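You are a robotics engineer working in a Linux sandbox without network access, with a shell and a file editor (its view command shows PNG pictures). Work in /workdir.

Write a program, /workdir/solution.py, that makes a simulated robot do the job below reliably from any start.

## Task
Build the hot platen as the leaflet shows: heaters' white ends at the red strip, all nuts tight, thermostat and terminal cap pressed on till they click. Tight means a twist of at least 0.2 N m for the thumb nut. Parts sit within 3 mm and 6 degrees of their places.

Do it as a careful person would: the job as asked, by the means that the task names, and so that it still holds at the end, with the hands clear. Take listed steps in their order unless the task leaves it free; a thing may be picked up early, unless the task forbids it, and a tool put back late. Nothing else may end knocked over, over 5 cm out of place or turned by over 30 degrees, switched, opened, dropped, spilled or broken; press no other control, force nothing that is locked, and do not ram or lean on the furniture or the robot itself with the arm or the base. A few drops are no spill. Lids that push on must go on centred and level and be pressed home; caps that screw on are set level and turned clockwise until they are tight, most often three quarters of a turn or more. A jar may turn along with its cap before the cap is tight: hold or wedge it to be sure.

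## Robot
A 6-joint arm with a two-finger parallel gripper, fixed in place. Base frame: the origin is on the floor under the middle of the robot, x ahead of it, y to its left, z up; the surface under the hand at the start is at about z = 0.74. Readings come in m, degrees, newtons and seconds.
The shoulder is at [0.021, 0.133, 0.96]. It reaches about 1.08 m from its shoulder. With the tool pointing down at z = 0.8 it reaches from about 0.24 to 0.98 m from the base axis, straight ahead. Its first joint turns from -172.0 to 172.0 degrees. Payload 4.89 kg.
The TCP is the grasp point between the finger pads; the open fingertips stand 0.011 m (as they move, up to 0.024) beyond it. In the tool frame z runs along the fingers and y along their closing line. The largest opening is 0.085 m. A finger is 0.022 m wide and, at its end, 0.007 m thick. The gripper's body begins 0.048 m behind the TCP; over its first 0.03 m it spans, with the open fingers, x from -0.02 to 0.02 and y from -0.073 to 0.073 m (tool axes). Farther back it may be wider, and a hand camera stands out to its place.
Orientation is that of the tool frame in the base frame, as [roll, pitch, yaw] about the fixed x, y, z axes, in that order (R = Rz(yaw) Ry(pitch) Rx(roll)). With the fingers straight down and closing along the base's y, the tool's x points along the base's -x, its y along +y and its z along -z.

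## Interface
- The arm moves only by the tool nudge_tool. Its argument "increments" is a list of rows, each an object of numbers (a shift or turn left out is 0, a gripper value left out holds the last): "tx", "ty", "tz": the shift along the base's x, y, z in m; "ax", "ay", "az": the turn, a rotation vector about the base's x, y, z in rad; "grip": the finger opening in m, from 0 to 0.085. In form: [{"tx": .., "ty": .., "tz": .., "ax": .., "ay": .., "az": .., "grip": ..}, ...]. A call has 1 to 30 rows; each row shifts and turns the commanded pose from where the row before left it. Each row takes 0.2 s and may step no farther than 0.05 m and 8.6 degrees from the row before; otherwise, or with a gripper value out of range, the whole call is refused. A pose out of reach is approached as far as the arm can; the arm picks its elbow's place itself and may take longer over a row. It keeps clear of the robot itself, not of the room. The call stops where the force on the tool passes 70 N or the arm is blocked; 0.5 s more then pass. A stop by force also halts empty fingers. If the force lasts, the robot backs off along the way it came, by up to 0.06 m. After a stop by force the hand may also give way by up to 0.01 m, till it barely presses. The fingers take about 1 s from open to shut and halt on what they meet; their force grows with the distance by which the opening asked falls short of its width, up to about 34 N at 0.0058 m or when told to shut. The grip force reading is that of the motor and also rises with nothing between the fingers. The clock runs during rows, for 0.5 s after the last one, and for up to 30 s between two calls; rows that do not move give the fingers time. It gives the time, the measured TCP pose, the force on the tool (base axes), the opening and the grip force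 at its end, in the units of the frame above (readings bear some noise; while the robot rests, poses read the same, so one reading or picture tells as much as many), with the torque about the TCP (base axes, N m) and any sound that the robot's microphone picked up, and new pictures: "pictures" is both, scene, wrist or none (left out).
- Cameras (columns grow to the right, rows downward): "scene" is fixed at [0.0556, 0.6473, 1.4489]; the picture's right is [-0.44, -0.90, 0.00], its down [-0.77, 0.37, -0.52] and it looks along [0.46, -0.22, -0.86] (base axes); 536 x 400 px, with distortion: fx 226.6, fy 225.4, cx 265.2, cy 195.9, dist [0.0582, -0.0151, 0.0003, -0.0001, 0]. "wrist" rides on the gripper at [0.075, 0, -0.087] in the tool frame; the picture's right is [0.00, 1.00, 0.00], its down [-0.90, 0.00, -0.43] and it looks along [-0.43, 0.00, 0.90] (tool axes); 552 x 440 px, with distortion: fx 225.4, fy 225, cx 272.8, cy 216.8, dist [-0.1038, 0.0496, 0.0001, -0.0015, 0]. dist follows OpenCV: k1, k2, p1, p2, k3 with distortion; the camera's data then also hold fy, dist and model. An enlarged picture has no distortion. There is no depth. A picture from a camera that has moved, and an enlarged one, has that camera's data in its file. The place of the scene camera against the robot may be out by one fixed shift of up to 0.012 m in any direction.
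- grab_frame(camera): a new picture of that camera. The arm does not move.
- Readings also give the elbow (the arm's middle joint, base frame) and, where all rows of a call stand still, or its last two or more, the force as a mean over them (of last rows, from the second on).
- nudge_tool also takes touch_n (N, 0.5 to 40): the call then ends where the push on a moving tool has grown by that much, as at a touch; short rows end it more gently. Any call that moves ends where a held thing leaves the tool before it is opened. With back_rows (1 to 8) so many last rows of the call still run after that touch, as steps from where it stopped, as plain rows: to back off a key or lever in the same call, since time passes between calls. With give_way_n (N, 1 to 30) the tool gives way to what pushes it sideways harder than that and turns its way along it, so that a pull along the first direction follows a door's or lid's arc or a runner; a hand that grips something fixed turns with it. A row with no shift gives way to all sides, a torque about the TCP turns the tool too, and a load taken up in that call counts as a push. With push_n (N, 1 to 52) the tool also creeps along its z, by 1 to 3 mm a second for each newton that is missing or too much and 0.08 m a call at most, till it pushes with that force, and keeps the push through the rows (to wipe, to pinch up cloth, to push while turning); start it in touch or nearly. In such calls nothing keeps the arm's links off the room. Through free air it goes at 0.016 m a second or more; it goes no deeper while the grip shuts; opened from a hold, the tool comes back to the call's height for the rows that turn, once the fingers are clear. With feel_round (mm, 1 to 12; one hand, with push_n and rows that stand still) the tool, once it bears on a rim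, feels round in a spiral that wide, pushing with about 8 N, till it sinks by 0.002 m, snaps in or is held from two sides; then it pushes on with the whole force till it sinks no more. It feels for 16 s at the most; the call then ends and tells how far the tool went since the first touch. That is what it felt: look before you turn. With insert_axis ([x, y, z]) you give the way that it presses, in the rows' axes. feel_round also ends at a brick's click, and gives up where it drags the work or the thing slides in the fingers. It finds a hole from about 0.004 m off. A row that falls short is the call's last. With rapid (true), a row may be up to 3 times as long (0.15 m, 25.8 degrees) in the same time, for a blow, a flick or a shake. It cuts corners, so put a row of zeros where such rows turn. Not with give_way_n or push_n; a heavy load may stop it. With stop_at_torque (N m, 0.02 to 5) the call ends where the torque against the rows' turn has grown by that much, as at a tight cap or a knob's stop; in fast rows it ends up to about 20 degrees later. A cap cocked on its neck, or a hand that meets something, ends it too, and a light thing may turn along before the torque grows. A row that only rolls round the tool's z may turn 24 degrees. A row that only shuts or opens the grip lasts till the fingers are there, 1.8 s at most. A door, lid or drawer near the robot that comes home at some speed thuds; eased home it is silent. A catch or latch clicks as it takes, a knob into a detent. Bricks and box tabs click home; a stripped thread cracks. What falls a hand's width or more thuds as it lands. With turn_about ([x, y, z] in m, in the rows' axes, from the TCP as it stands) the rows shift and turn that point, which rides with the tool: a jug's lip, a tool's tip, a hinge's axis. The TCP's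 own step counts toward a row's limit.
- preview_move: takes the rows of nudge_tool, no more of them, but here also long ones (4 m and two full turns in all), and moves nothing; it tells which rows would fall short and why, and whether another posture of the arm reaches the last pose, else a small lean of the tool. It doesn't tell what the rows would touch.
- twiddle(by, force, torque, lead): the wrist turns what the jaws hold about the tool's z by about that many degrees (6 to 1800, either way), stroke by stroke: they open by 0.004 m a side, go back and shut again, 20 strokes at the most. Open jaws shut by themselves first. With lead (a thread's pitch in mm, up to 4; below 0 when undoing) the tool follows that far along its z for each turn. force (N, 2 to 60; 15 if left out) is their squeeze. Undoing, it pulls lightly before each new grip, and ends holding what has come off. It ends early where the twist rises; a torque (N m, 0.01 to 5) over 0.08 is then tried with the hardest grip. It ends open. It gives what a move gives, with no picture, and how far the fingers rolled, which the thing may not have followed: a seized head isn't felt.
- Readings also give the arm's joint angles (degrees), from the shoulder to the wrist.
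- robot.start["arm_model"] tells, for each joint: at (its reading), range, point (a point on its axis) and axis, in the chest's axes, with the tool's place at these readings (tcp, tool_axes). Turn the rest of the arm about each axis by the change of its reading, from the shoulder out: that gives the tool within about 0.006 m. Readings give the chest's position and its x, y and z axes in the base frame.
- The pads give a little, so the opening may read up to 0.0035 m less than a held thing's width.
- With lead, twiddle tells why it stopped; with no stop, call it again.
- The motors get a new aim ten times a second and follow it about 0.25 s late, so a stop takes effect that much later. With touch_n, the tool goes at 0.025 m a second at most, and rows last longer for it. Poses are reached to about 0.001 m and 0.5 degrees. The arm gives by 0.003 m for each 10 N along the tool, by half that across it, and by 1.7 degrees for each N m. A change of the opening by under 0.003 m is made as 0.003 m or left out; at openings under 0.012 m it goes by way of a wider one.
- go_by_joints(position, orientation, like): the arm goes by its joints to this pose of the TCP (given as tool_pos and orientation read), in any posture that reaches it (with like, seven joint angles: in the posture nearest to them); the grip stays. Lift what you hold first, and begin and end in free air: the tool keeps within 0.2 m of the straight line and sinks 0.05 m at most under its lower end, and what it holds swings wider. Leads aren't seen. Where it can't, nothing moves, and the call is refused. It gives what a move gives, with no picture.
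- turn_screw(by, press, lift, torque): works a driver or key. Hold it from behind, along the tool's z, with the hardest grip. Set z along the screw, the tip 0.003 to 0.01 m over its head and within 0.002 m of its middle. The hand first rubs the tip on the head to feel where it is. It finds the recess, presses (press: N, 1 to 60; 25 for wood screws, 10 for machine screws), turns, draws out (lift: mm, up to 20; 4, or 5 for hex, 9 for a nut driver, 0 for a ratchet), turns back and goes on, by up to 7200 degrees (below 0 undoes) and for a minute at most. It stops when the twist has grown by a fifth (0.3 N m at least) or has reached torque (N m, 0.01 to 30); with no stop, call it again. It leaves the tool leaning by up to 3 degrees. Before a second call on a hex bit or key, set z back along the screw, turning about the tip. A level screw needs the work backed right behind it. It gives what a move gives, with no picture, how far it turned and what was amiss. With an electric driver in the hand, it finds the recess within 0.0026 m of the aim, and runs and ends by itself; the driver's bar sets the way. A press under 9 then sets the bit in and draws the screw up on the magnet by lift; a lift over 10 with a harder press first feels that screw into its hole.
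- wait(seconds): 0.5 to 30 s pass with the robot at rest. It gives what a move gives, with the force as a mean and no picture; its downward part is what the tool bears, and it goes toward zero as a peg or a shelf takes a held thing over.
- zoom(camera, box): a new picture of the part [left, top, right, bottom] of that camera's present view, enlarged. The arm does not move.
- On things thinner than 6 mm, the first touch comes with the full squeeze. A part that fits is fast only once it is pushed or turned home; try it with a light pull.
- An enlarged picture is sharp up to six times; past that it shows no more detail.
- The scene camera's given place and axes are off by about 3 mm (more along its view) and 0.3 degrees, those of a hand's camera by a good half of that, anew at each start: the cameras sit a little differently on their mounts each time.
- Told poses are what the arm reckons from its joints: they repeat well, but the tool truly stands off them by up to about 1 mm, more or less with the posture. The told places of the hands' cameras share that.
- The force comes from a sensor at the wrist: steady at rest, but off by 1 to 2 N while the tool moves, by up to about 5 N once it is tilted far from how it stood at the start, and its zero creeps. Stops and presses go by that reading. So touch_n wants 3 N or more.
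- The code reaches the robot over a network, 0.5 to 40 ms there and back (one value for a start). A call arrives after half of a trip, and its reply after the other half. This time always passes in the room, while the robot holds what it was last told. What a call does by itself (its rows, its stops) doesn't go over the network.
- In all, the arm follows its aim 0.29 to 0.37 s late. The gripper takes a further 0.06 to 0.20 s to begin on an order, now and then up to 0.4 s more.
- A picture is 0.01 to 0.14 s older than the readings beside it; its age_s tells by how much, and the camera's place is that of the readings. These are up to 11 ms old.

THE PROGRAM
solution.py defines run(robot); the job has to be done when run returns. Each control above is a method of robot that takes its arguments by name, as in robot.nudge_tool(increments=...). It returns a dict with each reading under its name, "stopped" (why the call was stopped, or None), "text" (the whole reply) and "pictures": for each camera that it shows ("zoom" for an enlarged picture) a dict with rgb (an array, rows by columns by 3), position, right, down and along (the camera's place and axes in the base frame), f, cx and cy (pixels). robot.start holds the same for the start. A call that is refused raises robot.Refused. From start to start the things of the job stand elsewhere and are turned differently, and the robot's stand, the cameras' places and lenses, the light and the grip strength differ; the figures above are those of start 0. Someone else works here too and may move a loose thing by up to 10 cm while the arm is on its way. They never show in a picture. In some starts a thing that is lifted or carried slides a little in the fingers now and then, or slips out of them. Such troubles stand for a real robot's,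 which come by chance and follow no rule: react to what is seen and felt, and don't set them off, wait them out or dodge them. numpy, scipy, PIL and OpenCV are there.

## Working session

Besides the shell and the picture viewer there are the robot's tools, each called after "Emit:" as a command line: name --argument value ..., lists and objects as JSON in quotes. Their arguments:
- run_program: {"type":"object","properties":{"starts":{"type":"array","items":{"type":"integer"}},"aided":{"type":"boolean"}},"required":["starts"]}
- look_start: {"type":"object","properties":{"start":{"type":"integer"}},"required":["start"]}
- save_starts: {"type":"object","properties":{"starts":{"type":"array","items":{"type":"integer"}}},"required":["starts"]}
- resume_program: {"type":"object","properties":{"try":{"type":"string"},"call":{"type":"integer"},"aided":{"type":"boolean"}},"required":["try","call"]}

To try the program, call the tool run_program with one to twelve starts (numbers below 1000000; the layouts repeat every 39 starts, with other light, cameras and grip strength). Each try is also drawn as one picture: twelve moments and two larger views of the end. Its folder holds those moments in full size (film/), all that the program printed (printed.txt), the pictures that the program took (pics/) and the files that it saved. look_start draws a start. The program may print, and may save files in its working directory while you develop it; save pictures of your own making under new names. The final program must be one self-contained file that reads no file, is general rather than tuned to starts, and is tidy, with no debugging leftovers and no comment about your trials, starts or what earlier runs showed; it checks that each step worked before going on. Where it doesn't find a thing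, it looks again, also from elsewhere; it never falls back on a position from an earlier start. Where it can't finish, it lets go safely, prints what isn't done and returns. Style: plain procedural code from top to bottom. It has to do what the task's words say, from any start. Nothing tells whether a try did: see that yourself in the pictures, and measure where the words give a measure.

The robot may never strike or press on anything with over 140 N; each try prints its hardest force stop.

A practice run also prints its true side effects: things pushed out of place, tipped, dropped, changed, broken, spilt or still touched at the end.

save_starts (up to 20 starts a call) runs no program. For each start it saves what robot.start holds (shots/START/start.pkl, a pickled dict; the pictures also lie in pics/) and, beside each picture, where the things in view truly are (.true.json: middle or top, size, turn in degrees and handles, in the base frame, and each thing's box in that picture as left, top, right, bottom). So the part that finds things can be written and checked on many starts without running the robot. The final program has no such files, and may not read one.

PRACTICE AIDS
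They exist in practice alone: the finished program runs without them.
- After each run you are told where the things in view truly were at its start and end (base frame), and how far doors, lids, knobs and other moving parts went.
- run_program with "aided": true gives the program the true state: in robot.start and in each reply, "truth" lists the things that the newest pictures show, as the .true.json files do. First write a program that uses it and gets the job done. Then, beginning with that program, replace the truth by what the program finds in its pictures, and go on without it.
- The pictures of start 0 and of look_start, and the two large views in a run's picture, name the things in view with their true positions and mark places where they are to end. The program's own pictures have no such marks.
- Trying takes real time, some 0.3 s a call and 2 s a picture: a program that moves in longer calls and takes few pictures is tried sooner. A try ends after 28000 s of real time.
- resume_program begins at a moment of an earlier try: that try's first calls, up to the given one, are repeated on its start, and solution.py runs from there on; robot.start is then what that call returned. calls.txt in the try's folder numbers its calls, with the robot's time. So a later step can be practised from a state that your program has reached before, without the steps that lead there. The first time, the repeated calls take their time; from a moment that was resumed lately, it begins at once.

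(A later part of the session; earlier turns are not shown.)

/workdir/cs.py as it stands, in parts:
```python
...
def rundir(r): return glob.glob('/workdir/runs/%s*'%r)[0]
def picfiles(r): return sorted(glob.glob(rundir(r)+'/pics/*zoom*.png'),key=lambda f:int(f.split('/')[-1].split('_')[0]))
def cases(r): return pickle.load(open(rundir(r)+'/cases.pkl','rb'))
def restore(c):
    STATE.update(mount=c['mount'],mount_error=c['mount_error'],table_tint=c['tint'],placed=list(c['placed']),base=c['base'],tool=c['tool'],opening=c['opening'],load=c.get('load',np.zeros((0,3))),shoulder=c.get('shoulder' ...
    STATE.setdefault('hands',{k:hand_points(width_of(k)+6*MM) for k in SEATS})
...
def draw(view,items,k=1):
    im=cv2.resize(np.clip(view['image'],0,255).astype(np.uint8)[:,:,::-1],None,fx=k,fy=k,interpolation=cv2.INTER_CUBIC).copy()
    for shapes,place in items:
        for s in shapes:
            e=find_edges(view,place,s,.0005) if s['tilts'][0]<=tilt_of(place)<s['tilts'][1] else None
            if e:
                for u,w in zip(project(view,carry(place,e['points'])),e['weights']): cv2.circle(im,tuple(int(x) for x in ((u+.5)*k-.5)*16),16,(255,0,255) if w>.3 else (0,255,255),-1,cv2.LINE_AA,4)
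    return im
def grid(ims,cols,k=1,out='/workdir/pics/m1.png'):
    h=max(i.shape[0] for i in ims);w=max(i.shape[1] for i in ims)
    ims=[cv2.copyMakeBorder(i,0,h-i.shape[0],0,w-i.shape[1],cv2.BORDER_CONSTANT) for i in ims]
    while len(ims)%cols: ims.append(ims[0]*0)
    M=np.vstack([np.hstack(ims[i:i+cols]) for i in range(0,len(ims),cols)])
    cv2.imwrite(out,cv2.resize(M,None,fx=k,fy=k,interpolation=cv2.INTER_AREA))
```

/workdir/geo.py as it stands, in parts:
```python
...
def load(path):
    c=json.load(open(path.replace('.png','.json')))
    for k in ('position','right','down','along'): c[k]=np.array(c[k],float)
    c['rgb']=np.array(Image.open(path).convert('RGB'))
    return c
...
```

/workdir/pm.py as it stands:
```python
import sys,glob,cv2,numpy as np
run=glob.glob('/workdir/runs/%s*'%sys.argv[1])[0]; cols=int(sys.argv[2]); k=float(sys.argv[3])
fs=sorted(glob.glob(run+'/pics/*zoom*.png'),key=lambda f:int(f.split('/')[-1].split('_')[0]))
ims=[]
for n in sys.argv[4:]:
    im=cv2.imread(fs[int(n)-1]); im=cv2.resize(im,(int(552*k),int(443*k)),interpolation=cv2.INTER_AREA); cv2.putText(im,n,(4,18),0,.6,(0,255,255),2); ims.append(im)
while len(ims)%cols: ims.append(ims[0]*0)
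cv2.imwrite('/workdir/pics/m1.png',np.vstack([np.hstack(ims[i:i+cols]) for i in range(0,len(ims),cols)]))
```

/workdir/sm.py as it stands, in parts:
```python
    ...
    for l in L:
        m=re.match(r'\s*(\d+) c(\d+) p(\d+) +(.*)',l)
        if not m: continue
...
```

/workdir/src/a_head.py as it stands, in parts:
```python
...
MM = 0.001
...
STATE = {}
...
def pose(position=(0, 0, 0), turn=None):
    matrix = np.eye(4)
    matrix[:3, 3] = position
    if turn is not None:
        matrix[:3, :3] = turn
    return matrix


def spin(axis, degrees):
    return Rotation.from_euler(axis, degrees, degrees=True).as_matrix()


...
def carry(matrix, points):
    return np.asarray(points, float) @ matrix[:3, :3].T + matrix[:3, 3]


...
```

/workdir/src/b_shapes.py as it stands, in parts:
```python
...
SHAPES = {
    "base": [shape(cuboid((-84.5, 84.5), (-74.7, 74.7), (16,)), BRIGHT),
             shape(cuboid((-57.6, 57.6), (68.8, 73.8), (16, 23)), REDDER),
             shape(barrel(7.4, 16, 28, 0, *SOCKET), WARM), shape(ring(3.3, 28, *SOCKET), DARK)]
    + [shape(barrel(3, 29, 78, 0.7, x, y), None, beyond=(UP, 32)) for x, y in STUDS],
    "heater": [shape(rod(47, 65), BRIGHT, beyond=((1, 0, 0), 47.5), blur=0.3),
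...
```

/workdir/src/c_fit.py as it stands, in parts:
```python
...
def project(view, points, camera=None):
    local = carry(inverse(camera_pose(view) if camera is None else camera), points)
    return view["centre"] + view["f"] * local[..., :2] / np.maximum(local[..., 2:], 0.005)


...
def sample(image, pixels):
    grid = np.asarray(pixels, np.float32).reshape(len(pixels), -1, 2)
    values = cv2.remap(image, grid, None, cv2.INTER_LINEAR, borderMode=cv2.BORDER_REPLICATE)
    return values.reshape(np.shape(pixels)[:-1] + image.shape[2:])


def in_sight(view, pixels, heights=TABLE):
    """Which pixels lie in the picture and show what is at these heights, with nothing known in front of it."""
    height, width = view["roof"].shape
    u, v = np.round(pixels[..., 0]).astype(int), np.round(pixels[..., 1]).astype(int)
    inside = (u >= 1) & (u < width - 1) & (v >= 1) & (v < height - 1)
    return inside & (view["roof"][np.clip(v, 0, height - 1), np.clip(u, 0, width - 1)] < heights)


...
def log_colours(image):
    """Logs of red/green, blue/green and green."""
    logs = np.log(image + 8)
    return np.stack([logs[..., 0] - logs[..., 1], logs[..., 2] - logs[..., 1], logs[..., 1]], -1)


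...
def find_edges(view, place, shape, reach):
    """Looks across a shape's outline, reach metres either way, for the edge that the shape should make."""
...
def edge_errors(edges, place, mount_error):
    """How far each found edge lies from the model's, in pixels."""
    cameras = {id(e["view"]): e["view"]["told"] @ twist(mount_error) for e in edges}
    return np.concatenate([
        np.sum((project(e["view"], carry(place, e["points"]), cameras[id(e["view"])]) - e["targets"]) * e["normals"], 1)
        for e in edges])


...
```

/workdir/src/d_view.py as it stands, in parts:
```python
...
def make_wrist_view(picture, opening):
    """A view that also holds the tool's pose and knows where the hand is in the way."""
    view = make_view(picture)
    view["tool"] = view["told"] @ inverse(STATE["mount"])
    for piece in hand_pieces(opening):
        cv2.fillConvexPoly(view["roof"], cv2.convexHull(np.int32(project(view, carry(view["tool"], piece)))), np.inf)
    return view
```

Emit:
run_program --starts '[1,2,4,7,10,14,17,3]' --aided true

```text
start 1: the program ran to its end; ended at 1524 s after 623 calls; force stops 0; side effects: none; picture: runs/018_start1/film.png
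truly, at the start (base frame, m): cartridge heater middle [0.463, 0.704, 0.75], turned -179.0 degrees; cartridge heater middle [0.483, 0.616, 0.758], turned -53.0 degrees; cartridge heater middle [0.504, 0.587, 0.758], turned -53.0 degrees; cartridge heater middle [0.526, 0.558, 0.758], turned -53.0 degrees; heat sensor middle [0.457, 0.433, 0.754], turned 39.0 degrees; copper clamp bar middle [0.387, 0.52, 0.745], turned -39.0 degrees; insulating block middle [0.387, 0.683, 0.746], turned 41.0 degrees; copper clamp bar middle [0.391, 0.388, 0.745], turned 119.0 degrees; insulating block middle [0.378, 0.872, 0.746], turned 175.0 degrees; platen cover middle [0.918, 0.156, 0.767], turned 75.0 degrees; white spacer middle [0.781, 0.286, 0.747], turned 84.0 degrees; white spacer middle [0.769, 0.441, 0.747], turned -165.0 degrees; white spacer middle [0.626, 0.646, 0.747], turned -113.0 degrees; white spacer middle [0.726, 0.277, 0.747], turned 42.0 degrees; safety thermostat middle [0.767, 0.507, 0.749], turned -173.0 degrees; terminal cap middle [0.641, 0.125, 0.749], turned 9.0 degrees
truly, at the end (base frame, m): platen cover middle [0.601, 0.417, 0.808], turned -45.0 degrees; terminal cap middle [0.64, 0.456, 0.822], turned 39.0 degrees; thumb nut middle [0.513, 0.432, 0.815], turned -83.0 degrees; thumb nut middle [0.615, 0.33, 0.815], turned -48.0 degrees; thumb nut middle [0.587, 0.505, 0.815], turned 5.0 degrees; thumb nut middle [0.688, 0.403, 0.815], turned 172.0 degrees; heater plate middle [0.601, 0.418, 0.78], turned -45.0 degrees; sensor stand middle [0.668, 0.541, 0.75], turned -45.0 degrees; heater stand middle [0.494, 0.601, 0.749], turned -53.0 degrees; leaflet middle [0.842, 0.675, 0.873], turned -47.0 degrees
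The platen is built.

start 2: the program ran to its end; ended at 313 s after 204 calls; force stops 0; side effects: none; picture: runs/018_start2/film.png
truly, at the start (base frame, m): cartridge heater middle [0.345, 0.748, 0.757], turned -71.0 degrees; cartridge heater middle [0.414, 0.683, 0.758], turned -47.0 degrees; cartridge heater middle [0.439, 0.657, 0.758], turned -47.0 degrees; cartridge heater middle [0.478, 0.565, 0.746], turned 135.0 degrees; heat sensor middle [0.801, 0.473, 0.754], turned 162.0 degrees; copper clamp bar middle [0.334, 0.505, 0.745], turned 149.0 degrees; insulating block middle [0.315, 0.758, 0.746], turned 43.0 degrees; copper clamp bar middle [0.33, 0.604, 0.745], turned -52.0 degrees; insulating block middle [0.163, 0.805, 0.746], turned -162.0 degrees; platen cover middle [0.819, 0.236, 0.767], turned -41.0 degrees; white spacer middle [0.556, 0.723, 0.747], turned -8.0 degrees; white spacer middle [0.418, 0.397, 0.747], turned -76.0 degrees; white spacer middle [0.618, 0.253, 0.747], turned -97.0 degrees; white spacer middle [0.642, 0.388, 0.747], turned 47.0 degrees; safety thermostat middle [0.72, 0.486, 0.749], turned 69.0 degrees; terminal cap middle [0.676, 0.189, 0.749], turned -50.0 degrees
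truly, at the end (base frame, m): cartridge heater middle [0.496, 0.522, 0.762], turned -45.0 degrees; cartridge heater middle [0.563, 0.453, 0.762], turned -45.0 degrees; cartridge heater middle [0.441, 0.653, 0.758], turned -48.0 degrees; cartridge heater middle [0.478, 0.565, 0.746], turned 135.0 degrees; heat sensor middle [0.801, 0.473, 0.754], turned 162.0 degrees; copper clamp bar middle [0.334, 0.505, 0.745], turned 149.0 degrees; insulating block middle [0.315, 0.758, 0.746], turned 43.0 degrees; copper clamp bar middle [0.33, 0.604, 0.745], turned -52.0 degrees; insulating block middle [0.163, 0.805, 0.746], turned -162.0 degrees; platen cover middle [0.819, 0.236, 0.767], turned -41.0 degrees; white spacer middle [0.556, 0.723, 0.747], turned -8.0 degrees; white spacer middle [0.418, 0.397, 0.747], turned -76.0 degrees; white spacer middle [0.642, 0.388, 0.747], turned 47.0 degrees; safety thermostat middle [0.72, 0.486, 0.749], turned 69.0 degrees; thumb nut middle [0.615, 0.342, 0.747], turned 14.0 degrees; thumb nut middle [0.541, 0.318, 0.747], turned 131.0 degrees
Not done: heater (2), thermostat (1), sensor (1), bar (2), block (2), spacer (4), cover (1), nut (4), cap (1)

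start 4: the program ran to its end; ended at 1536 s after 615 calls; force stops 0; side effects: none; picture: runs/018_start4/film.png
truly, at the start (base frame, m): cartridge heater middle [0.904, 0.319, 0.746], turned 63.0 degrees; cartridge heater middle [0.832, 0.245, 0.758], turned -73.0 degrees; cartridge heater middle [0.842, 0.211, 0.758], turned -73.0 degrees; cartridge heater middle [0.853, 0.176, 0.758], turned -73.0 degrees; heat sensor middle [0.797, -0.201, 0.754], turned 118.0 degrees; copper clamp bar middle [0.696, 0.469, 0.745], turned 2.0 degrees; insulating block middle [0.962, 0.169, 0.746], turned 92.0 degrees; copper clamp bar middle [0.89, 0.365, 0.745], turned 171.0 degrees; insulating block middle [0.986, 0.463, 0.746], turned -32.0 degrees; platen cover middle [0.982, -0.329, 0.767], turned 158.0 degrees; white spacer middle [0.64, 0.042, 0.747], turned 54.0 degrees; white spacer middle [0.662, 0.13, 0.747], turned -125.0 degrees; white spacer middle [0.603, 0.122, 0.747], turned -33.0 degrees; white spacer middle [0.769, -0.105, 0.747], turned -127.0 degrees; safety thermostat middle [0.958, -0.175, 0.749], turned 94.0 degrees; terminal cap middle [0.696, -0.219, 0.749], turned 19.0 degrees
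truly, at the end (base frame, m): platen cover middle [0.77, 0.02, 0.808], turned -90.0 degrees; terminal cap middle [0.825, 0.02, 0.822], turned 35.0 degrees; thumb nut middle [0.822, 0.092, 0.815], turned -35.0 degrees; thumb nut middle [0.717, -0.052, 0.815], turned 87.0 degrees; thumb nut middle [0.821, -0.052, 0.815], turned -137.0 degrees; thumb nut middle [0.718, 0.092, 0.815], turned -91.0 degrees; heater plate middle [0.769, 0.02, 0.78], turned -90.0 degrees; sensor stand middle [0.905, 0.06, 0.75], turned -90.0 degrees; heater stand middle [0.837, 0.228, 0.749], turned -73.0 degrees; leaflet middle [1.108, 0.045, 0.873], turned -90.0 degrees
The platen is built.

start 7: the program ran to its end; ended at 1733 s after 703 calls; force stops 0; side effects: none; picture: runs/018_start7/film.png
truly, at the start (base frame, m): cartridge heater middle [0.283, 0.771, 0.746], turned -54.0 degrees; cartridge heater middle [0.396, 0.728, 0.758], turned -47.0 degrees; cartridge heater middle [0.421, 0.702, 0.758], turned -47.0 degrees; cartridge heater middle [0.486, 0.712, 0.757], turned -49.0 degrees; heat sensor middle [0.664, 0.496, 0.754], turned 61.0 degrees; copper clamp bar middle [0.308, 0.542, 0.745], turned -48.0 degrees; insulating block middle [0.146, 0.742, 0.746], turned -166.0 degrees; copper clamp bar middle [0.276, 0.652, 0.745], turned -45.0 degrees; insulating block middle [0.414, 0.9, 0.746], turned 96.0 degrees; platen cover middle [0.776, 0.275, 0.767], turned 59.0 degrees; white spacer middle [0.551, 0.404, 0.747], turned 37.0 degrees; white spacer middle [0.514, 0.667, 0.747], turned -15.0 degrees; white spacer middle [0.453, 0.414, 0.747], turned -19.0 degrees; white spacer middle [0.632, 0.536, 0.747], turned 62.0 degrees; safety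 thermostat middle [0.611, 0.611, 0.749], turned -71.0 degrees; terminal cap middle [0.544, 0.218, 0.749], turned -69.0 degrees
truly, at the end (base frame, m): platen cover middle [0.495, 0.524, 0.808], turned -45.0 degrees; terminal cap middle [0.534, 0.563, 0.822], turned -25.0 degrees; thumb nut middle [0.481, 0.611, 0.815], turned 102.0 degrees; thumb nut middle [0.509, 0.436, 0.815], turned -112.0 degrees; thumb nut middle [0.582, 0.509, 0.815], turned -79.0 degrees; thumb nut middle [0.407, 0.538, 0.815], turned 108.0 degrees; heater plate middle [0.495, 0.524, 0.78], turned -45.0 degrees; sensor stand middle [0.562, 0.647, 0.75], turned -45.0 degrees; heater stand middle [0.408, 0.715, 0.749], turned -47.0 degrees; leaflet middle [0.807, 0.673, 0.873], turned -45.0 degrees
The platen is built.

start 10: the program ran to its end; ended at 1664 s after 659 calls; force stops 0; side effects: none; picture: runs/018_start10/film.png
truly, at the start (base frame, m): cartridge heater middle [0.461, 0.751, 0.758], turned -44.0 degrees; cartridge heater middle [0.487, 0.726, 0.758], turned -44.0 degrees; cartridge heater middle [0.513, 0.701, 0.758], turned -44.0 degrees; cartridge heater middle [0.539, 0.676, 0.758], turned -44.0 degrees; heat sensor middle [0.714, 0.622, 0.754], turned 2.0 degrees; copper clamp bar middle [0.382, 0.549, 0.745], turned 25.0 degrees; insulating block middle [0.356, 0.782, 0.746], turned 46.0 degrees; copper clamp bar middle [0.453, 0.948, 0.745], turned -22.0 degrees; insulating block middle [0.213, 0.759, 0.746], turned 56.0 degrees; platen cover middle [0.927, 0.325, 0.767], turned -177.0 degrees; white spacer middle [0.736, 0.405, 0.747], turned -35.0 degrees; white spacer middle [0.766, 0.445, 0.747], turned 129.0 degrees;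 white spacer middle [0.453, 0.419, 0.747], turned 135.0 degrees; white spacer middle [0.745, 0.595, 0.747], turned -106.0 degrees; safety thermostat middle [0.794, 0.515, 0.749], turned 143.0 degrees; terminal cap middle [0.708, 0.245, 0.749], turned 6.0 degrees
truly, at the end (base frame, m): platen cover middle [0.567, 0.523, 0.808], turned -45.0 degrees; terminal cap middle [0.606, 0.561, 0.822], turned 33.0 degrees; thumb nut middle [0.58, 0.435, 0.815], turned 100.0 degrees; thumb nut middle [0.479, 0.537, 0.815], turned -24.0 degrees; thumb nut middle [0.553, 0.61, 0.815], turned 119.0 degrees; thumb nut middle [0.654, 0.508, 0.815], turned 26.0 degrees; heater plate middle [0.566, 0.523, 0.78], turned -45.0 degrees; sensor stand middle [0.633, 0.647, 0.75], turned -45.0 degrees; heater stand middle [0.498, 0.716, 0.749], turned -43.0 degrees; leaflet middle [0.809, 0.732, 0.873], turned -41.0 degrees
The platen is built.

start 14: the program ran to its end; ended at 1541 s after 627 calls; force stops 0; side effects: none; picture: runs/018_start14/film.png
truly, at the start (base frame, m): cartridge heater middle [0.653, 0.49, 0.746], turned 143.0 degrees; cartridge heater middle [0.633, 0.328, 0.758], turned -47.0 degrees; cartridge heater middle [0.657, 0.302, 0.758], turned -47.0 degrees; cartridge heater middle [0.681, 0.275, 0.758], turned -47.0 degrees; heat sensor middle [0.538, 0.263, 0.764], turned 28.0 degrees; copper clamp bar middle [0.569, 0.236, 0.745], turned -41.0 degrees; insulating block middle [0.614, 0.505, 0.746], turned 43.0 degrees; copper clamp bar middle [0.591, 0.117, 0.745], turned -50.0 degrees; insulating block middle [0.578, 0.637, 0.746], turned 62.0 degrees; platen cover middle [1.066, -0.067, 0.767], turned 35.0 degrees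; white spacer middle [0.743, 0.059, 0.747], turned 16.0 degrees; white spacer middle [0.974, 0.068, 0.747], turned -66.0 degrees; white spacer middle [0.859, -0.08, 0.747], turned 19.0 degrees; white spacer middle [0.669, 0.029, 0.747], turned -63.0 degrees; safety thermostat middle [0.979, 0.194, 0.749], turned 158.0 degrees; terminal cap middle [0.875, -0.127, 0.749], turned -23.0 degrees
truly, at the end (base frame, m): platen cover middle [0.777, 0.171, 0.808], turned -45.0 degrees; terminal cap middle [0.816, 0.21, 0.822], turned -8.0 degrees; thumb nut middle [0.865, 0.156, 0.815], turned 117.0 degrees; thumb nut middle [0.792, 0.082, 0.815], turned -135.0 degrees; thumb nut middle [0.763, 0.258, 0.815], turned 31.0 degrees; thumb nut middle [0.69, 0.184, 0.815], turned -113.0 degrees; heater plate middle [0.778, 0.17, 0.78], turned -45.0 degrees; sensor stand middle [0.845, 0.294, 0.75], turned -45.0 degrees; heater stand middle [0.645, 0.315, 0.749], turned -47.0 degrees; leaflet middle [1.03, 0.399, 0.873], turned -38.0 degrees
The platen is built.

start 17: the program ran to its end; ended at 1912 s after 783 calls; force stops 0; side effects: none; picture: runs/018_start17/film.png
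truly, at the start (base frame, m): cartridge heater middle [0.269, 0.801, 0.75], turned 37.0 degrees; cartridge heater middle [0.343, 0.751, 0.758], turned -36.0 degrees; cartridge heater middle [0.372, 0.73, 0.758], turned -36.0 degrees; cartridge heater middle [0.402, 0.709, 0.758], turned -36.0 degrees; heat sensor middle [0.247, 0.544, 0.746], turned 104.0 degrees; copper clamp bar middle [0.24, 0.617, 0.745], turned -62.0 degrees; insulating block middle [0.161, 0.579, 0.746], turned 124.0 degrees; copper clamp bar middle [0.059, 0.777, 0.745], turned -179.0 degrees; insulating block middle [0.24, 0.921, 0.746], turned -27.0 degrees; platen cover middle [0.828, 0.332, 0.767], turned -32.0 degrees; white spacer middle [0.299, 0.492, 0.747], turned 103.0 degrees; safety thermostat middle [0.526, 0.685, 0.749], turned -58.0 degrees; terminal cap middle [0.398, 0.307, 0.749], turned 10.0 degrees; thumb nut middle [0.303, 0.415, 0.747], turned 163.0 degrees; thumb nut middle [0.527, 0.337, 0.747], turned 142.0 degrees; thumb nut middle [0.569, 0.483, 0.747], turned 24.0 degrees
truly, at the end (base frame, m): platen cover middle [0.42, 0.522, 0.808], turned -45.0 degrees; terminal cap middle [0.458, 0.561, 0.822], turned 31.0 degrees; thumb nut middle [0.507, 0.509, 0.815], turned 112.0 degrees; thumb nut middle [0.331, 0.536, 0.815], turned 152.0 degrees; thumb nut middle [0.404, 0.61, 0.815], turned 92.0 degrees; thumb nut middle [0.434, 0.435, 0.815], turned -52.0 degrees; heater plate middle [0.419, 0.522, 0.78], turned -45.0 degrees; sensor stand middle [0.491, 0.647, 0.75], turned -45.0 degrees; heater stand middle [0.358, 0.74, 0.749], turned -36.0 degrees; leaflet middle [0.583, 0.831, 0.873], turned -41.0 degrees
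The platen is built.

start 3: the program ran to its end; ended at 1720 s after 740 calls; force stops 0; side effects: none; picture: runs/018_start3/film.png
truly, at the start (base frame, m): cartridge heater middle [0.519, 0.8, 0.746], turned -158.0 degrees; cartridge heater middle [0.472, 0.649, 0.758], turned -43.0 degrees; cartridge heater middle [0.498, 0.624, 0.758], turned -43.0 degrees; cartridge heater middle [0.524, 0.599, 0.758], turned -43.0 degrees; heat sensor middle [0.754, 0.519, 0.754], turned -33.0 degrees; copper clamp bar middle [0.277, 0.557, 0.745], turned 40.0 degrees; insulating block middle [0.332, 0.421, 0.746], turned 129.0 degrees; copper clamp bar middle [0.303, 0.707, 0.745], turned -134.0 degrees; insulating block middle [0.221, 0.806, 0.746], turned -159.0 degrees; platen cover middle [0.875, 0.242, 0.767], turned 37.0 degrees; white spacer middle [0.506, 0.318, 0.747], turned 87.0 degrees; white spacer middle [0.613, 0.315, 0.747], turned 172.0 degrees; white spacer middle [0.422, 0.422, 0.747], turned -100.0 degrees; white spacer middle [0.608, 0.266, 0.747], turned 98.0 degrees; safety thermostat middle [0.71, 0.502, 0.749], turned 86.0 degrees; terminal cap middle [0.701, 0.225, 0.749], turned -60.0 degrees
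truly, at the end (base frame, m): platen cover middle [0.567, 0.453, 0.809], turned -45.0 degrees; terminal cap middle [0.605, 0.492, 0.822], turned -33.0 degrees; thumb nut middle [0.478, 0.467, 0.816], turned 19.0 degrees; thumb nut middle [0.58, 0.365, 0.816], turned 117.0 degrees; thumb nut middle [0.653, 0.439, 0.816], turned 148.0 degrees; thumb nut middle [0.551, 0.541, 0.816], turned -33.0 degrees; heater plate middle [0.565, 0.453, 0.78], turned -45.0 degrees; sensor stand middle [0.633, 0.577, 0.75], turned -45.0 degrees; heater stand middle [0.484, 0.634, 0.749], turned -43.0 degrees; leaflet middle [0.883, 0.644, 0.873], turned -49.0 degrees
The platen is built.
```

```bash
cd /workdir && python sm.py 018 230
```

```text
== 018_start1 1524 c623 p181 END 20 | The platen is built.
   103s p29 heater NO: cost 29.8 set_down
   661s p135 nut ok: refit 0.347@p136
== 018_start2 313 c204 p91 END 2 | Not done: heater (2), thermostat (1), sensor (1), bar (2), block (2), spacer (4), cover (1), nut (4), cap (1)
    70s p22 heater ok: slid[0,-1,-1,0,4,0] s0.83@p24
   106s p29 heater ok: err[0,0,-3]@p31
   146s p37 heater NO: cost inf cost inf shove
   158s p41 heater NO: cost inf cost inf shove
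   170s p45 heater NO: cost inf cost inf shove
   183s p49 heater NO: cost inf cost inf shove
   195s p53 heater NO: cost inf cost inf shove
   207s p57 heater NO: cost inf cost inf shove
   219s p61 heater NO: cost inf cost inf shove
   232s p65 heater NO: cost inf cost inf shove
   244s p69 heater NO: cost inf cost inf shove
   256s p73 heater NO: cost inf cost inf shove
   268s p77 heater NO: cost inf cost inf shove
   280s p81 heater NO: cost inf cost inf shove
   293s p85 heater NO: cost inf cost inf shove
   305s p89 heater NO: cost inf cost inf shove
== 018_start3 1720 c740 p220 END 20 | The platen is built.
   116s p30 heater NO: cost 26 cost 15.7 refit 0.396@p32 TAKEFAIL@p32
   157s p39 heater ok: none@p37
   198s p46 heater NO: LEFT THE@c132 NOLINE@p47
   229s p51 heater NO: touch7@c147 TAKEFAIL@p52
   252s p55 heater NO: cost 32.1 set_down
   332s p69 heater NO: cost inf cost inf shove
   372s p82 heater ok: none@p75 none@p79
  1438s p198 nut NO: LEFT THE@c652
  1667s p212 cap ok: press_on_top
== 018_start4 1536 c615 p183 END 20 | The platen is built.
   275s p62 bar NO: refit 0.0141@p63 TAKEFAIL@p63
   416s p88 block NO: cost inf cost inf shove
== 018_start7 1733 c703 p217 END 20 | The platen is built.
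   209s p53 heater NO: none@p44 none@p48 none@p51 cost inf cost inf shove
   221s p57 heater NO: cost inf cost inf shove
   233s p61 heater NO: cost inf cost inf shove
   246s p65 heater NO: cost inf cost inf shove
   258s p69 heater NO: cost inf cost inf shove
   279s p76 heater ok: none@p74
   315s p83 thermostat ok: slid[5,0,4,0,-14,0] s0.63@p85 err[-2,-2,4]@p85 err[-3,-3,3]@p87 feel feel feel LOWERFAIL@p88 feel
   541s p108 bar NO: refit 0.000479@p109 TAKEFAIL@p109
   680s p134 spacer ok: slid[0,0,0,0,0,0] s0.51@p136
   774s p158 spacer ok: slid[0,0,0,0,0,0] s0.54@p160
== 018_start10 1664 c659 p198 END 20 | The platen is built.
   347s p76 bar NO: cost inf cost inf shove
   379s p81 bar NO: LEFT THE@c251 NOLINE@p82
   678s p139 cover NO: LEFT THE@c435
   746s p148 nut NO: LEFT THE@c476
== 018_start14 1541 c627 p184 END 20 | The platen is built.
    62s p20 heater NO: cost 23 set_down
   464s p97 spacer NO: LEFT THE@c314 NOLINE@p98
== 018_start17 1912 c783 p215 END 20 | The platen is built.
   187s p46 heater NO: cost 230 cost 109 touch8@c134 shove
   218s p51 heater NO: cost 130 cost 43.8 refit 0.426@p53 touch7@c151 TAKEFAIL@p53
   245s p56 heater NO: cost 75.4 cost 46.8 touch7@c167 TAKEFAIL@p58
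   282s p63 heater NO: cost inf cost inf shove
   302s p69 heater NO: cost inf cost inf shove
   331s p77 heater ok: none@p75
   366s p84 thermostat ok: slid[-2,0,3,0,3,0] s0.72@p86 err[-2,-2,3]@p86 feel feel feel LOWERFAIL@p87 err[-2,-2,3]@p88 feel feel feel LOWERFAIL@p89 feel
   559s p95 sensor ok: err[10,1,1]@p95 err[10,2,1]@p96 err[-1,-1,-11]@p97 err[-2,-1,-12]@p100
   754s p130 spacer ok: slid[0,0,0,0,0,0] s0.51@p132 feel
  1856s p207 cap ok: press_on_top
```

```bash
cd /workdir && grep -v "drift" runs/018_start2/log.txt | grep " p3[3-9] " | cut -c1-170; python pm.py 018_start2 3 0.8 29 30 35 36 37 38; cp pics/m1.png pics/a.png; python pm.py 018_start7 3 0.8 43 44 47 52 53 76;  python -c "
import cv2,numpy as np
cv2.imwrite('pics/m1.png',np.vstack([cv2.imread('pics/a.png'),cv2.imread('pics/m1.png')]))"
```

```text
   136 c88 p33   track_base [-0.1 -0.2 0. 0. 0. 0. ] best 0.81 of 1
   136 c89 p34   offset_in_seat heater (46.8,0,22.2,90) 0 -> [-0.8 0.4 -0.3 0. -0.2 -0.1] 
   136 c89 p34   offset_in_seat  best 0.60 of 2
   136 c89 p34       vs truth [-1.   0.4 -0.9] tilt 18 0.2
   136 c89 p34  finish  -> True 
   136 c89 p34 add_part  -> True 
   136 c89 p34 > inspect heater [ 536 1052  752]
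   141 c91 p35  sightings ({}) heater -> (([ 424 1047  752],132),([ 528 1051  752],48)) 
   143 c93 p36  identify ([ 527.1 1050.3 751.1 0. -0.3 50.1],0.337)
   146 c95 p37  identify ([ 423.8 1047.4 754.2 0.  0. -49.3],0.537)
   146 c95 p37 inspect  -> ([ 423.8 1047.4 754.2 0.  0. -49.3],({},{})) 
   146 c95 p37 > add_part heater [ 423.8 1047.4 754.2 0.  0. -49.3] ({},{})
   146 c95 p37  plan_grasp  -> (inf,None,None,None) 
   148 c97 p38  resting_places  -> ([267.8 867.4 746.2 0. 0. 160.8],[267.8 867.4 746.2 0. 0. -19.2]) 
   148 c97 p38  plan_grasp  -> (inf,None,None,None) 
   148 c97 p38  shove  -> None 
   148 c97 p38 add_part  -> None 
   152 c99 p39 recover_base  -> True 
   152 c99 p39 recover_base [ 0.5 0.6 0. -0. -0. -0.1] best 0.86 of 22
   152 c99 p39 > inspect heater [ 424 1047  754]
```

View /workdir/pics/m1.png

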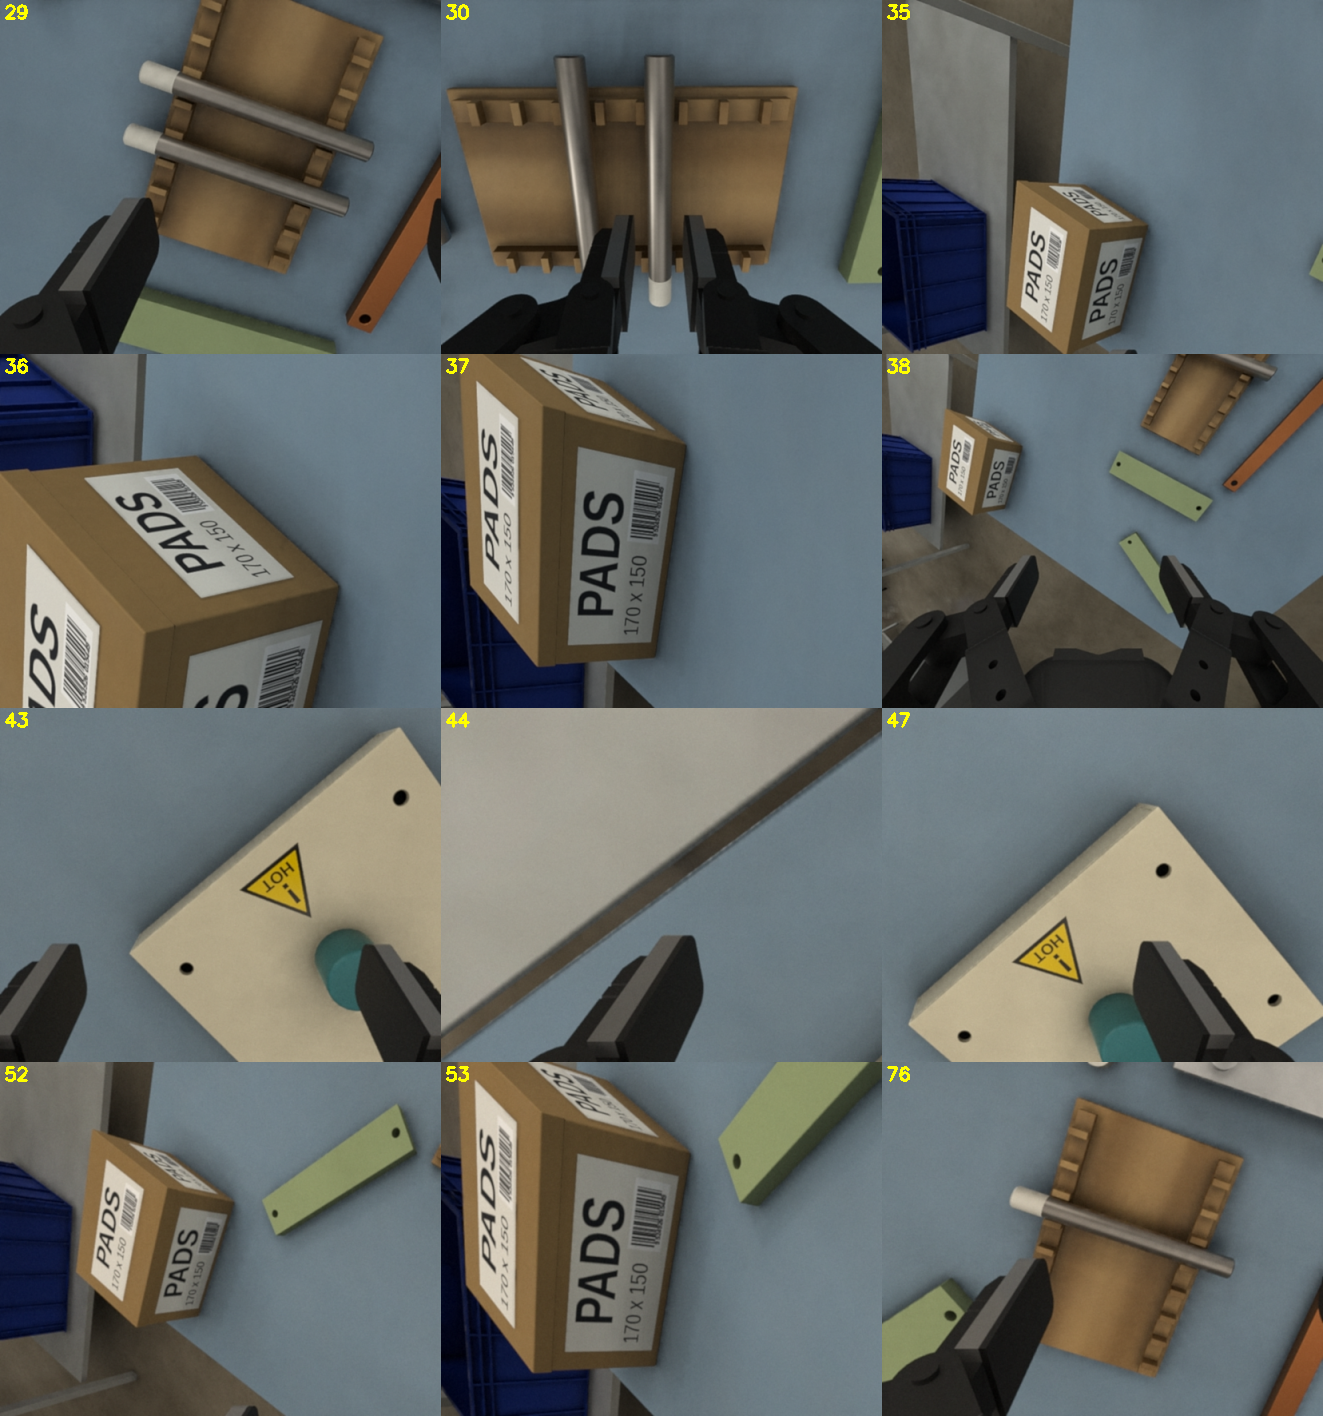

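```bash
cd /workdir && cat > t8.py <<'E'
exec(open('cs.py').read())
import re,sys
rows=[]
def feats(V,P):
    out=[]
    for v in V:
        x,y=np.meshgrid(np.arange(-60,43,2.),np.arange(-4,4.1,2)); pts=np.stack([x,y,0*x+2],-1)*MM
        px=project(v,carry(P,pts)); ok=in_sight(v,px)
        L=log_colours(sample(v['image'],px))[...,2]
        d=np.abs(L[:,3:]-L[:,:-3])[ok[:,3:]&ok[:,:-3]]
        out.append(d.mean() if d.size>40 else np.nan)
    return out
D=[]
for d in sorted(glob.glob('runs/018_*'))+['runs/017_start2']:
    r=d[5:]; C=cases(r) if r!='018_start1' else pickle.load(open(d+'/cases.pkl','rb')); 
    F=sorted(glob.glob(d+'/pics/*zoom*.png'),key=lambda f:int(f.split('/')[-1].split('_')[0]))
    def gv(n):
        f=F[n-1]; c=json.load(open(f.replace('.png','.json'))); c['rgb']=np.array(Image.open(f).convert('RGB')); return make_wrist_view(c,.085)
    C=pickle.load(open(d+'/cases.pkl','rb')); c0=[c for c in C if c['name']=='inspect' and c['args'][0]=='heater'][0]; restore(c0)
    T=[c['truth']['centre'] for c in C if c['truth'] and c['name']=='inspect' and c['args'][0]=='heater']
    kind=None; seen=set()
    for l in open(d+'/log.txt'):
        m=re.match(r'\s*(\d+) c(\d+) p(\d+) +(.*)',l); p=int(m[3]); s=m[4]
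        if s.startswith('> inspect'): kind=s.split()[2]
        if s.startswith('sightings'): wide=p
        if s.startswith('identify') and kind=='heater' and 'None' not in s and p not in seen:
            seen.add(p)
            n=[float(x) for x in re.findall(r'-?\d+\.?\d*(?:e-\d+)?',s)]; P=pose(np.array(n[:3])*MM,spin('xyz',n[3:6]))
            true=any(np.linalg.norm(P[:3,3]-t)<.006 for t in T)
            V=[gv(wide),gv(p)]
            D.append((r,p,true,P,V,dict(STATE)))
            print(r[4:],p,'T' if true else 'f','%.2f'%n[6],np.array(feats(V,P)),'z%.0f'%(n[2]-740),end=' | ')
    print()
pickle.dump(D,open('/tmp/heaters.pkl','wb'))
E
sed -i 's#def rundir(r): return glob.glob(.*#def rundir(r): return sorted(glob.glob("/workdir/runs/%s*"%r),key=len)[0]#' cs.py; sed -i "s#run=glob.glob('/workdir/runs/%s\*'%sys.argv\[1\])\[0\]#run=sorted(glob.glob('/workdir/runs/%s*'%sys.argv[1]),key=len)[0]#" pm.py; python t8.py | sed 's/start//g'
```

```text
1 22 T 0.89 [0.04 0.03] z18 | 1 29 T 0.87 [0.05 0.03] z10 | 1 35 T 1.03 [0.02 0.02] z7 | 1 42 T 0.89 [0.05 0.03] z18 | 1 49 T 0.82 [0.05 0.03] z18 | 
10 27 T 1.00 [0.03 0.02] z18 | 10 34 T 0.89 [0.03 0.02] z18 | 10 41 T 0.88 [0.03 0.02] z18 | 10 48 T 0.84 [0.03 0.02] z19 | 
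14 20 T 0.99 [0.03 0.02] z6 | 14 26 T 0.80 [0.02 0.02] z4 | 14 34 T 0.86 [0.03 0.02] z18 | 14 41 T 0.78 [0.03 0.03] z18 | 14 48 T 0.80 [0.04 0.03] z18 | 
17 24 T 0.96 [0.04 0.03] z17 | 17 31 T 0.93 [0.03 0.03] z9 | 17 38 T 0.83 [0.04 0.03] z18 | 17 45 f 0.15 [0.02 0.03] z10 | 17 46 f 0.58 [0.02 0.04] z21 | 17 51 f 0.56 [0.03 0.03] z19 | 17 56 f 0.54 [0.02 0.03] z24 | 17 62 f 0.30 [0.03 0.04] z9 | 17 63 f 0.57 [0.03 0.03] z12 | 17 68 f 0.51 [0.05 0.05] z19 | 17 69 f 0.64 [0.03 0.03] z10 | 17 74 f 0.11 [0.02 0.02] z11 | 17 75 f 0.17 [0.02 0.04] z13 | 17 77 T 0.81 [0.03 0.03] z18 | 
2 22 T 0.96 [0.05 0.03] z15 | 2 29 T 0.75 [0.03 0.03] z18 | 2 36 f 0.34 [0.21 0.16] z11 | 2 37 f 0.54 [0.06 0.12] z14 | 2 41 f 0.61 [0.05 0.13] z15 | 2 45 f 0.62 [0.05 0.13] z15 | 2 49 f 0.62 [0.06 0.13] z14 | 2 53 f 0.60 [0.05 0.13] z14 | 2 57 f 0.62 [0.05 0.12] z15 | 2 61 f 0.54 [0.06 0.12] z14 | 2 65 f 0.58 [0.05 0.12] z15 | 2 69 f 0.58 [0.05 0.12] z15 | 2 73 f 0.52 [0.05 0.13] z14 | 2 77 f 0.59 [0.06 0.11] z15 | 2 81 f 0.60 [0.05 0.11] z14 | 2 85 f 0.55 [0.05 0.12] z16 | 2 89 f 0.56 [0.06 0.14] z15 | 
3 22 T 1.01 [0.05 0.03] z5 | 3 30 f 0.54 [0.07 0.05] z9 | 3 36 f 0.18 [0.02 0.06] z14 | 3 37 f 0.49 [0.08 0.04] z15 | 3 39 T 1.00 [0.02 0.03] z18 | 3 46 T 0.88 [0.04 0.03] z18 | 3 51 T 0.94 [0.03 0.03] z18 | 3 55 T 0.96 [0.03 0.03] z18 | 3 61 T 1.06 [0.03 0.02] z5 | 3 68 f 0.40 [0.32 0.23] z12 | 3 69 f 0.62 [0.17 0.23] z12 | 3 74 f 0.48 [0.14 0.11] z10 | 3 75 f 0.36 [0.13 0.11] z11 | 3 78 f 0.29 [0.04 0.03] z40 | 3 79 f 0.44 [0.01 0.03] z17 | 3 82 T 0.75 [0.03 0.03] z21 | 
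4 20 T 0.90 [0.02 0.03] z18 | 4 27 T 0.99 [0.03 0.03] z18 | 4 34 T 0.87 [0.02 0.03] z18 | 4 41 T 1.00 [0.03 0.02] z6 | 
7 22 T 0.80 [0.04 0.03] z17 | 7 29 T 0.82 [0.05 0.03] z19 | 7 36 T 0.88 [0.04 0.03] z6 | 7 43 f 0.31 [0.02 0.02] z15 | 7 44 f 0.34 [0.03 0.04] z5 | 7 47 f 0.33 [0.01 0.02] z6 | 7 48 f 0.25 [0.03 0.02] z10 | 7 51 f 0.42 [0.03 0.02] z9 | 7 53 f 0.60 [0.05 0.08] z15 | 7 57 f 0.60 [0.05 0.11] z16 | 7 61 f 0.56 [0.05 0.1 ] z16 | 7 65 f 0.58 [0.05 0.09] z16 | 7 69 f 0.62 [0.05 0.11] z16 | 7 73 f 0.47 [0.05 0.08] z15 | 7 74 f 0.35 [0.13 0.14] z12 | 7 76 T 0.75 [0.05 0.03] z18 | 
2 22 T 0.93 [0.03 0.03] z15 | 2 29 T 0.69 [0.05 0.03] z18 | 2 36 T 0.70 [0.04 0.03] z18 | 2 44 f 0.49 [0.12  nan] z12 | 2 47 f 0.51 [0.11  nan] z12 | 2 50 f 0.46 [0.12  nan] z11 | 2 53 f 0.48 [0.11  nan] z12 | 2 56 f 0.44 [0.19  nan] z13 | 2 59 f 0.41 [0.12  nan] z12 | 2 60 f 0.47 [0.02  nan] z13 | 2 64 f 0.48 [0.02  nan] z12 | 2 67 f 0.47 [0.02  nan] z12 | 2 70 f 0.46 [0.02  nan] z12 | 2 73 f 0.47 [0.02  nan] z12 | 2 76 f 0.35 [0.02  nan] z12 | 2 77 f 0.21 [0.02 0.02] z11 | 2 80 T 0.79 [0.04 0.09] z6 | 2 83 T 0.83 [0.04 0.04] z5 | 
```

```bash
cd /workdir && cat > t9.py <<'E'
exec(open('cs.py').read())
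D=pickle.load(open('/tmp/heaters.pkl','rb')); ims=[]
for r,p,true,P,V,S in D:
    if (r[9:],p) in (('17',46),('17',56),('17',69),('3',30),('3',69),('3',82)):
        STATE.update(S); ims.append([draw(v,[(SHAPES['heater'],P)],1.5) for v in V])
grid([i[0] for i in ims[:3]]+[i[1] for i in ims[:3]]+[i[0] for i in ims[3:]]+[i[1] for i in ims[3:]],3,.52)
E
python t9.py
```

```text
(no output)
```

View /workdir/pics/m1.png

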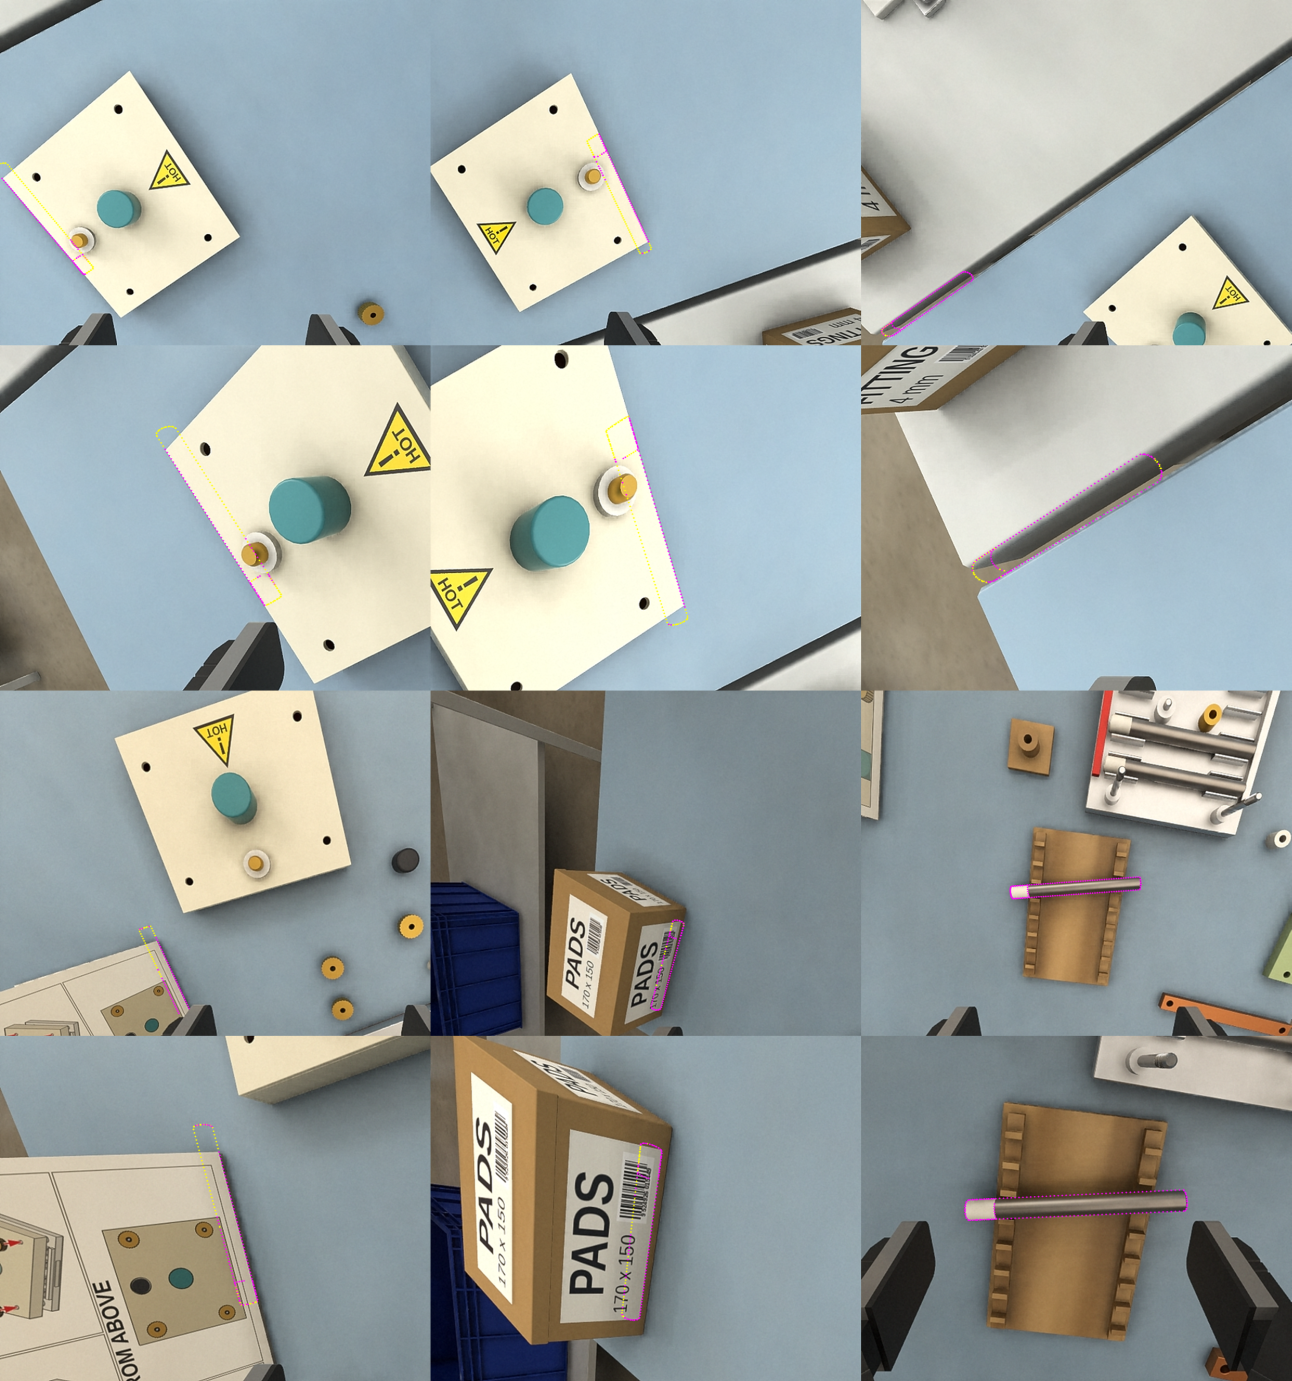

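```bash
cd /workdir && cat > t10.py <<'E'
exec(open('cs.py').read())
D=pickle.load(open('/tmp/heaters.pkl','rb'))
def sup(V,P,s):
    E=[e for e in (find_edges(v,P,s,.0007) for v in V) if e]
    if not E: return np.nan
    err=edge_errors(E,P,STATE['mount_error']); w=np.concatenate([e['weights'] for e in E]); sc=np.concatenate([[e['scale']]*len(e['weights']) for e in E])
    return np.mean(w*(np.abs(err)<np.maximum(.0008*sc,1.)))
def contrast(v,P):
    x,y=np.meshgrid(np.arange(-60,62,3.),np.arange(-4,4.1,2)); px=project(v,carry(P,np.stack([x,y,0*x+2],-1)*MM)); ok=in_sight(v,px).all(0)
    L=log_colours(sample(v['image'],px))[...,2].mean(0); w=ok&(x[0]>50); b=ok&(x[0]<43)
    return np.median(L[w])-np.percentile(L[b],90) if w.sum()>1 and b.sum()>8 else np.nan
R={True:[],False:[]}
for r,p,true,P,V,S in D:
    STATE.update(S); f=[sup(V,P,s) for s in SHAPES['heater']]+[contrast(v,P) for v in V]; R[true].append(f)
    if not true and max(f[4:])>.08 or true and (min(f[:4])<.6 or min(f[4:])<.25): print(r[9:],p,true,np.array(f))
for t in R: print(t,len(R[t]),np.nanpercentile(R[t],[0,10,50,90,100],axis=0))
E
python t10.py
```

```text
14 26 True [0.96 1.   0.58 1.   0.64 0.62]
17 62 False [ 0.24  0.48  0.47  0.51 -0.04  0.13]
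17 63 False [0.13 0.57 0.54 0.61 0.26 0.23]
17 69 False [0.09 0.6  0.61 0.46 0.18 0.27]
2 29 True [1.   1.   0.6  1.   0.57 0.49]
3 82 True [1.   1.   0.57 1.   0.58 0.54]
2 36 True [0.96 1.   0.6  1.   0.53 0.49]
2 80 True [0.57 0.92 0.74 1.   0.43 0.2 ]
2 83 True [0.69 1.   0.76 0.86 0.19 0.32]
True 40 [[0.57 0.9  0.57 0.69 0.19 0.2 ]
 [0.96 1.   0.6  0.81 0.43 0.37]
 [1.   1.   0.75 0.94 0.57 0.54]
 [1.   1.   0.87 1.   0.62 0.59]
 [1.   1.   0.91 1.   0.73 0.62]]
False 59 [[ 0.    0.01  0.25  0.06 -0.26 -0.4 ]
 [ 0.01  0.1   0.31  0.11 -0.06 -0.09]
 [ 0.33  0.48  0.5   0.23  0.02  0.01]
 [ 0.48  0.82  0.56  0.61  0.05  0.06]
 [ 0.71  0.91  0.62  0.72  0.26  0.27]]
```

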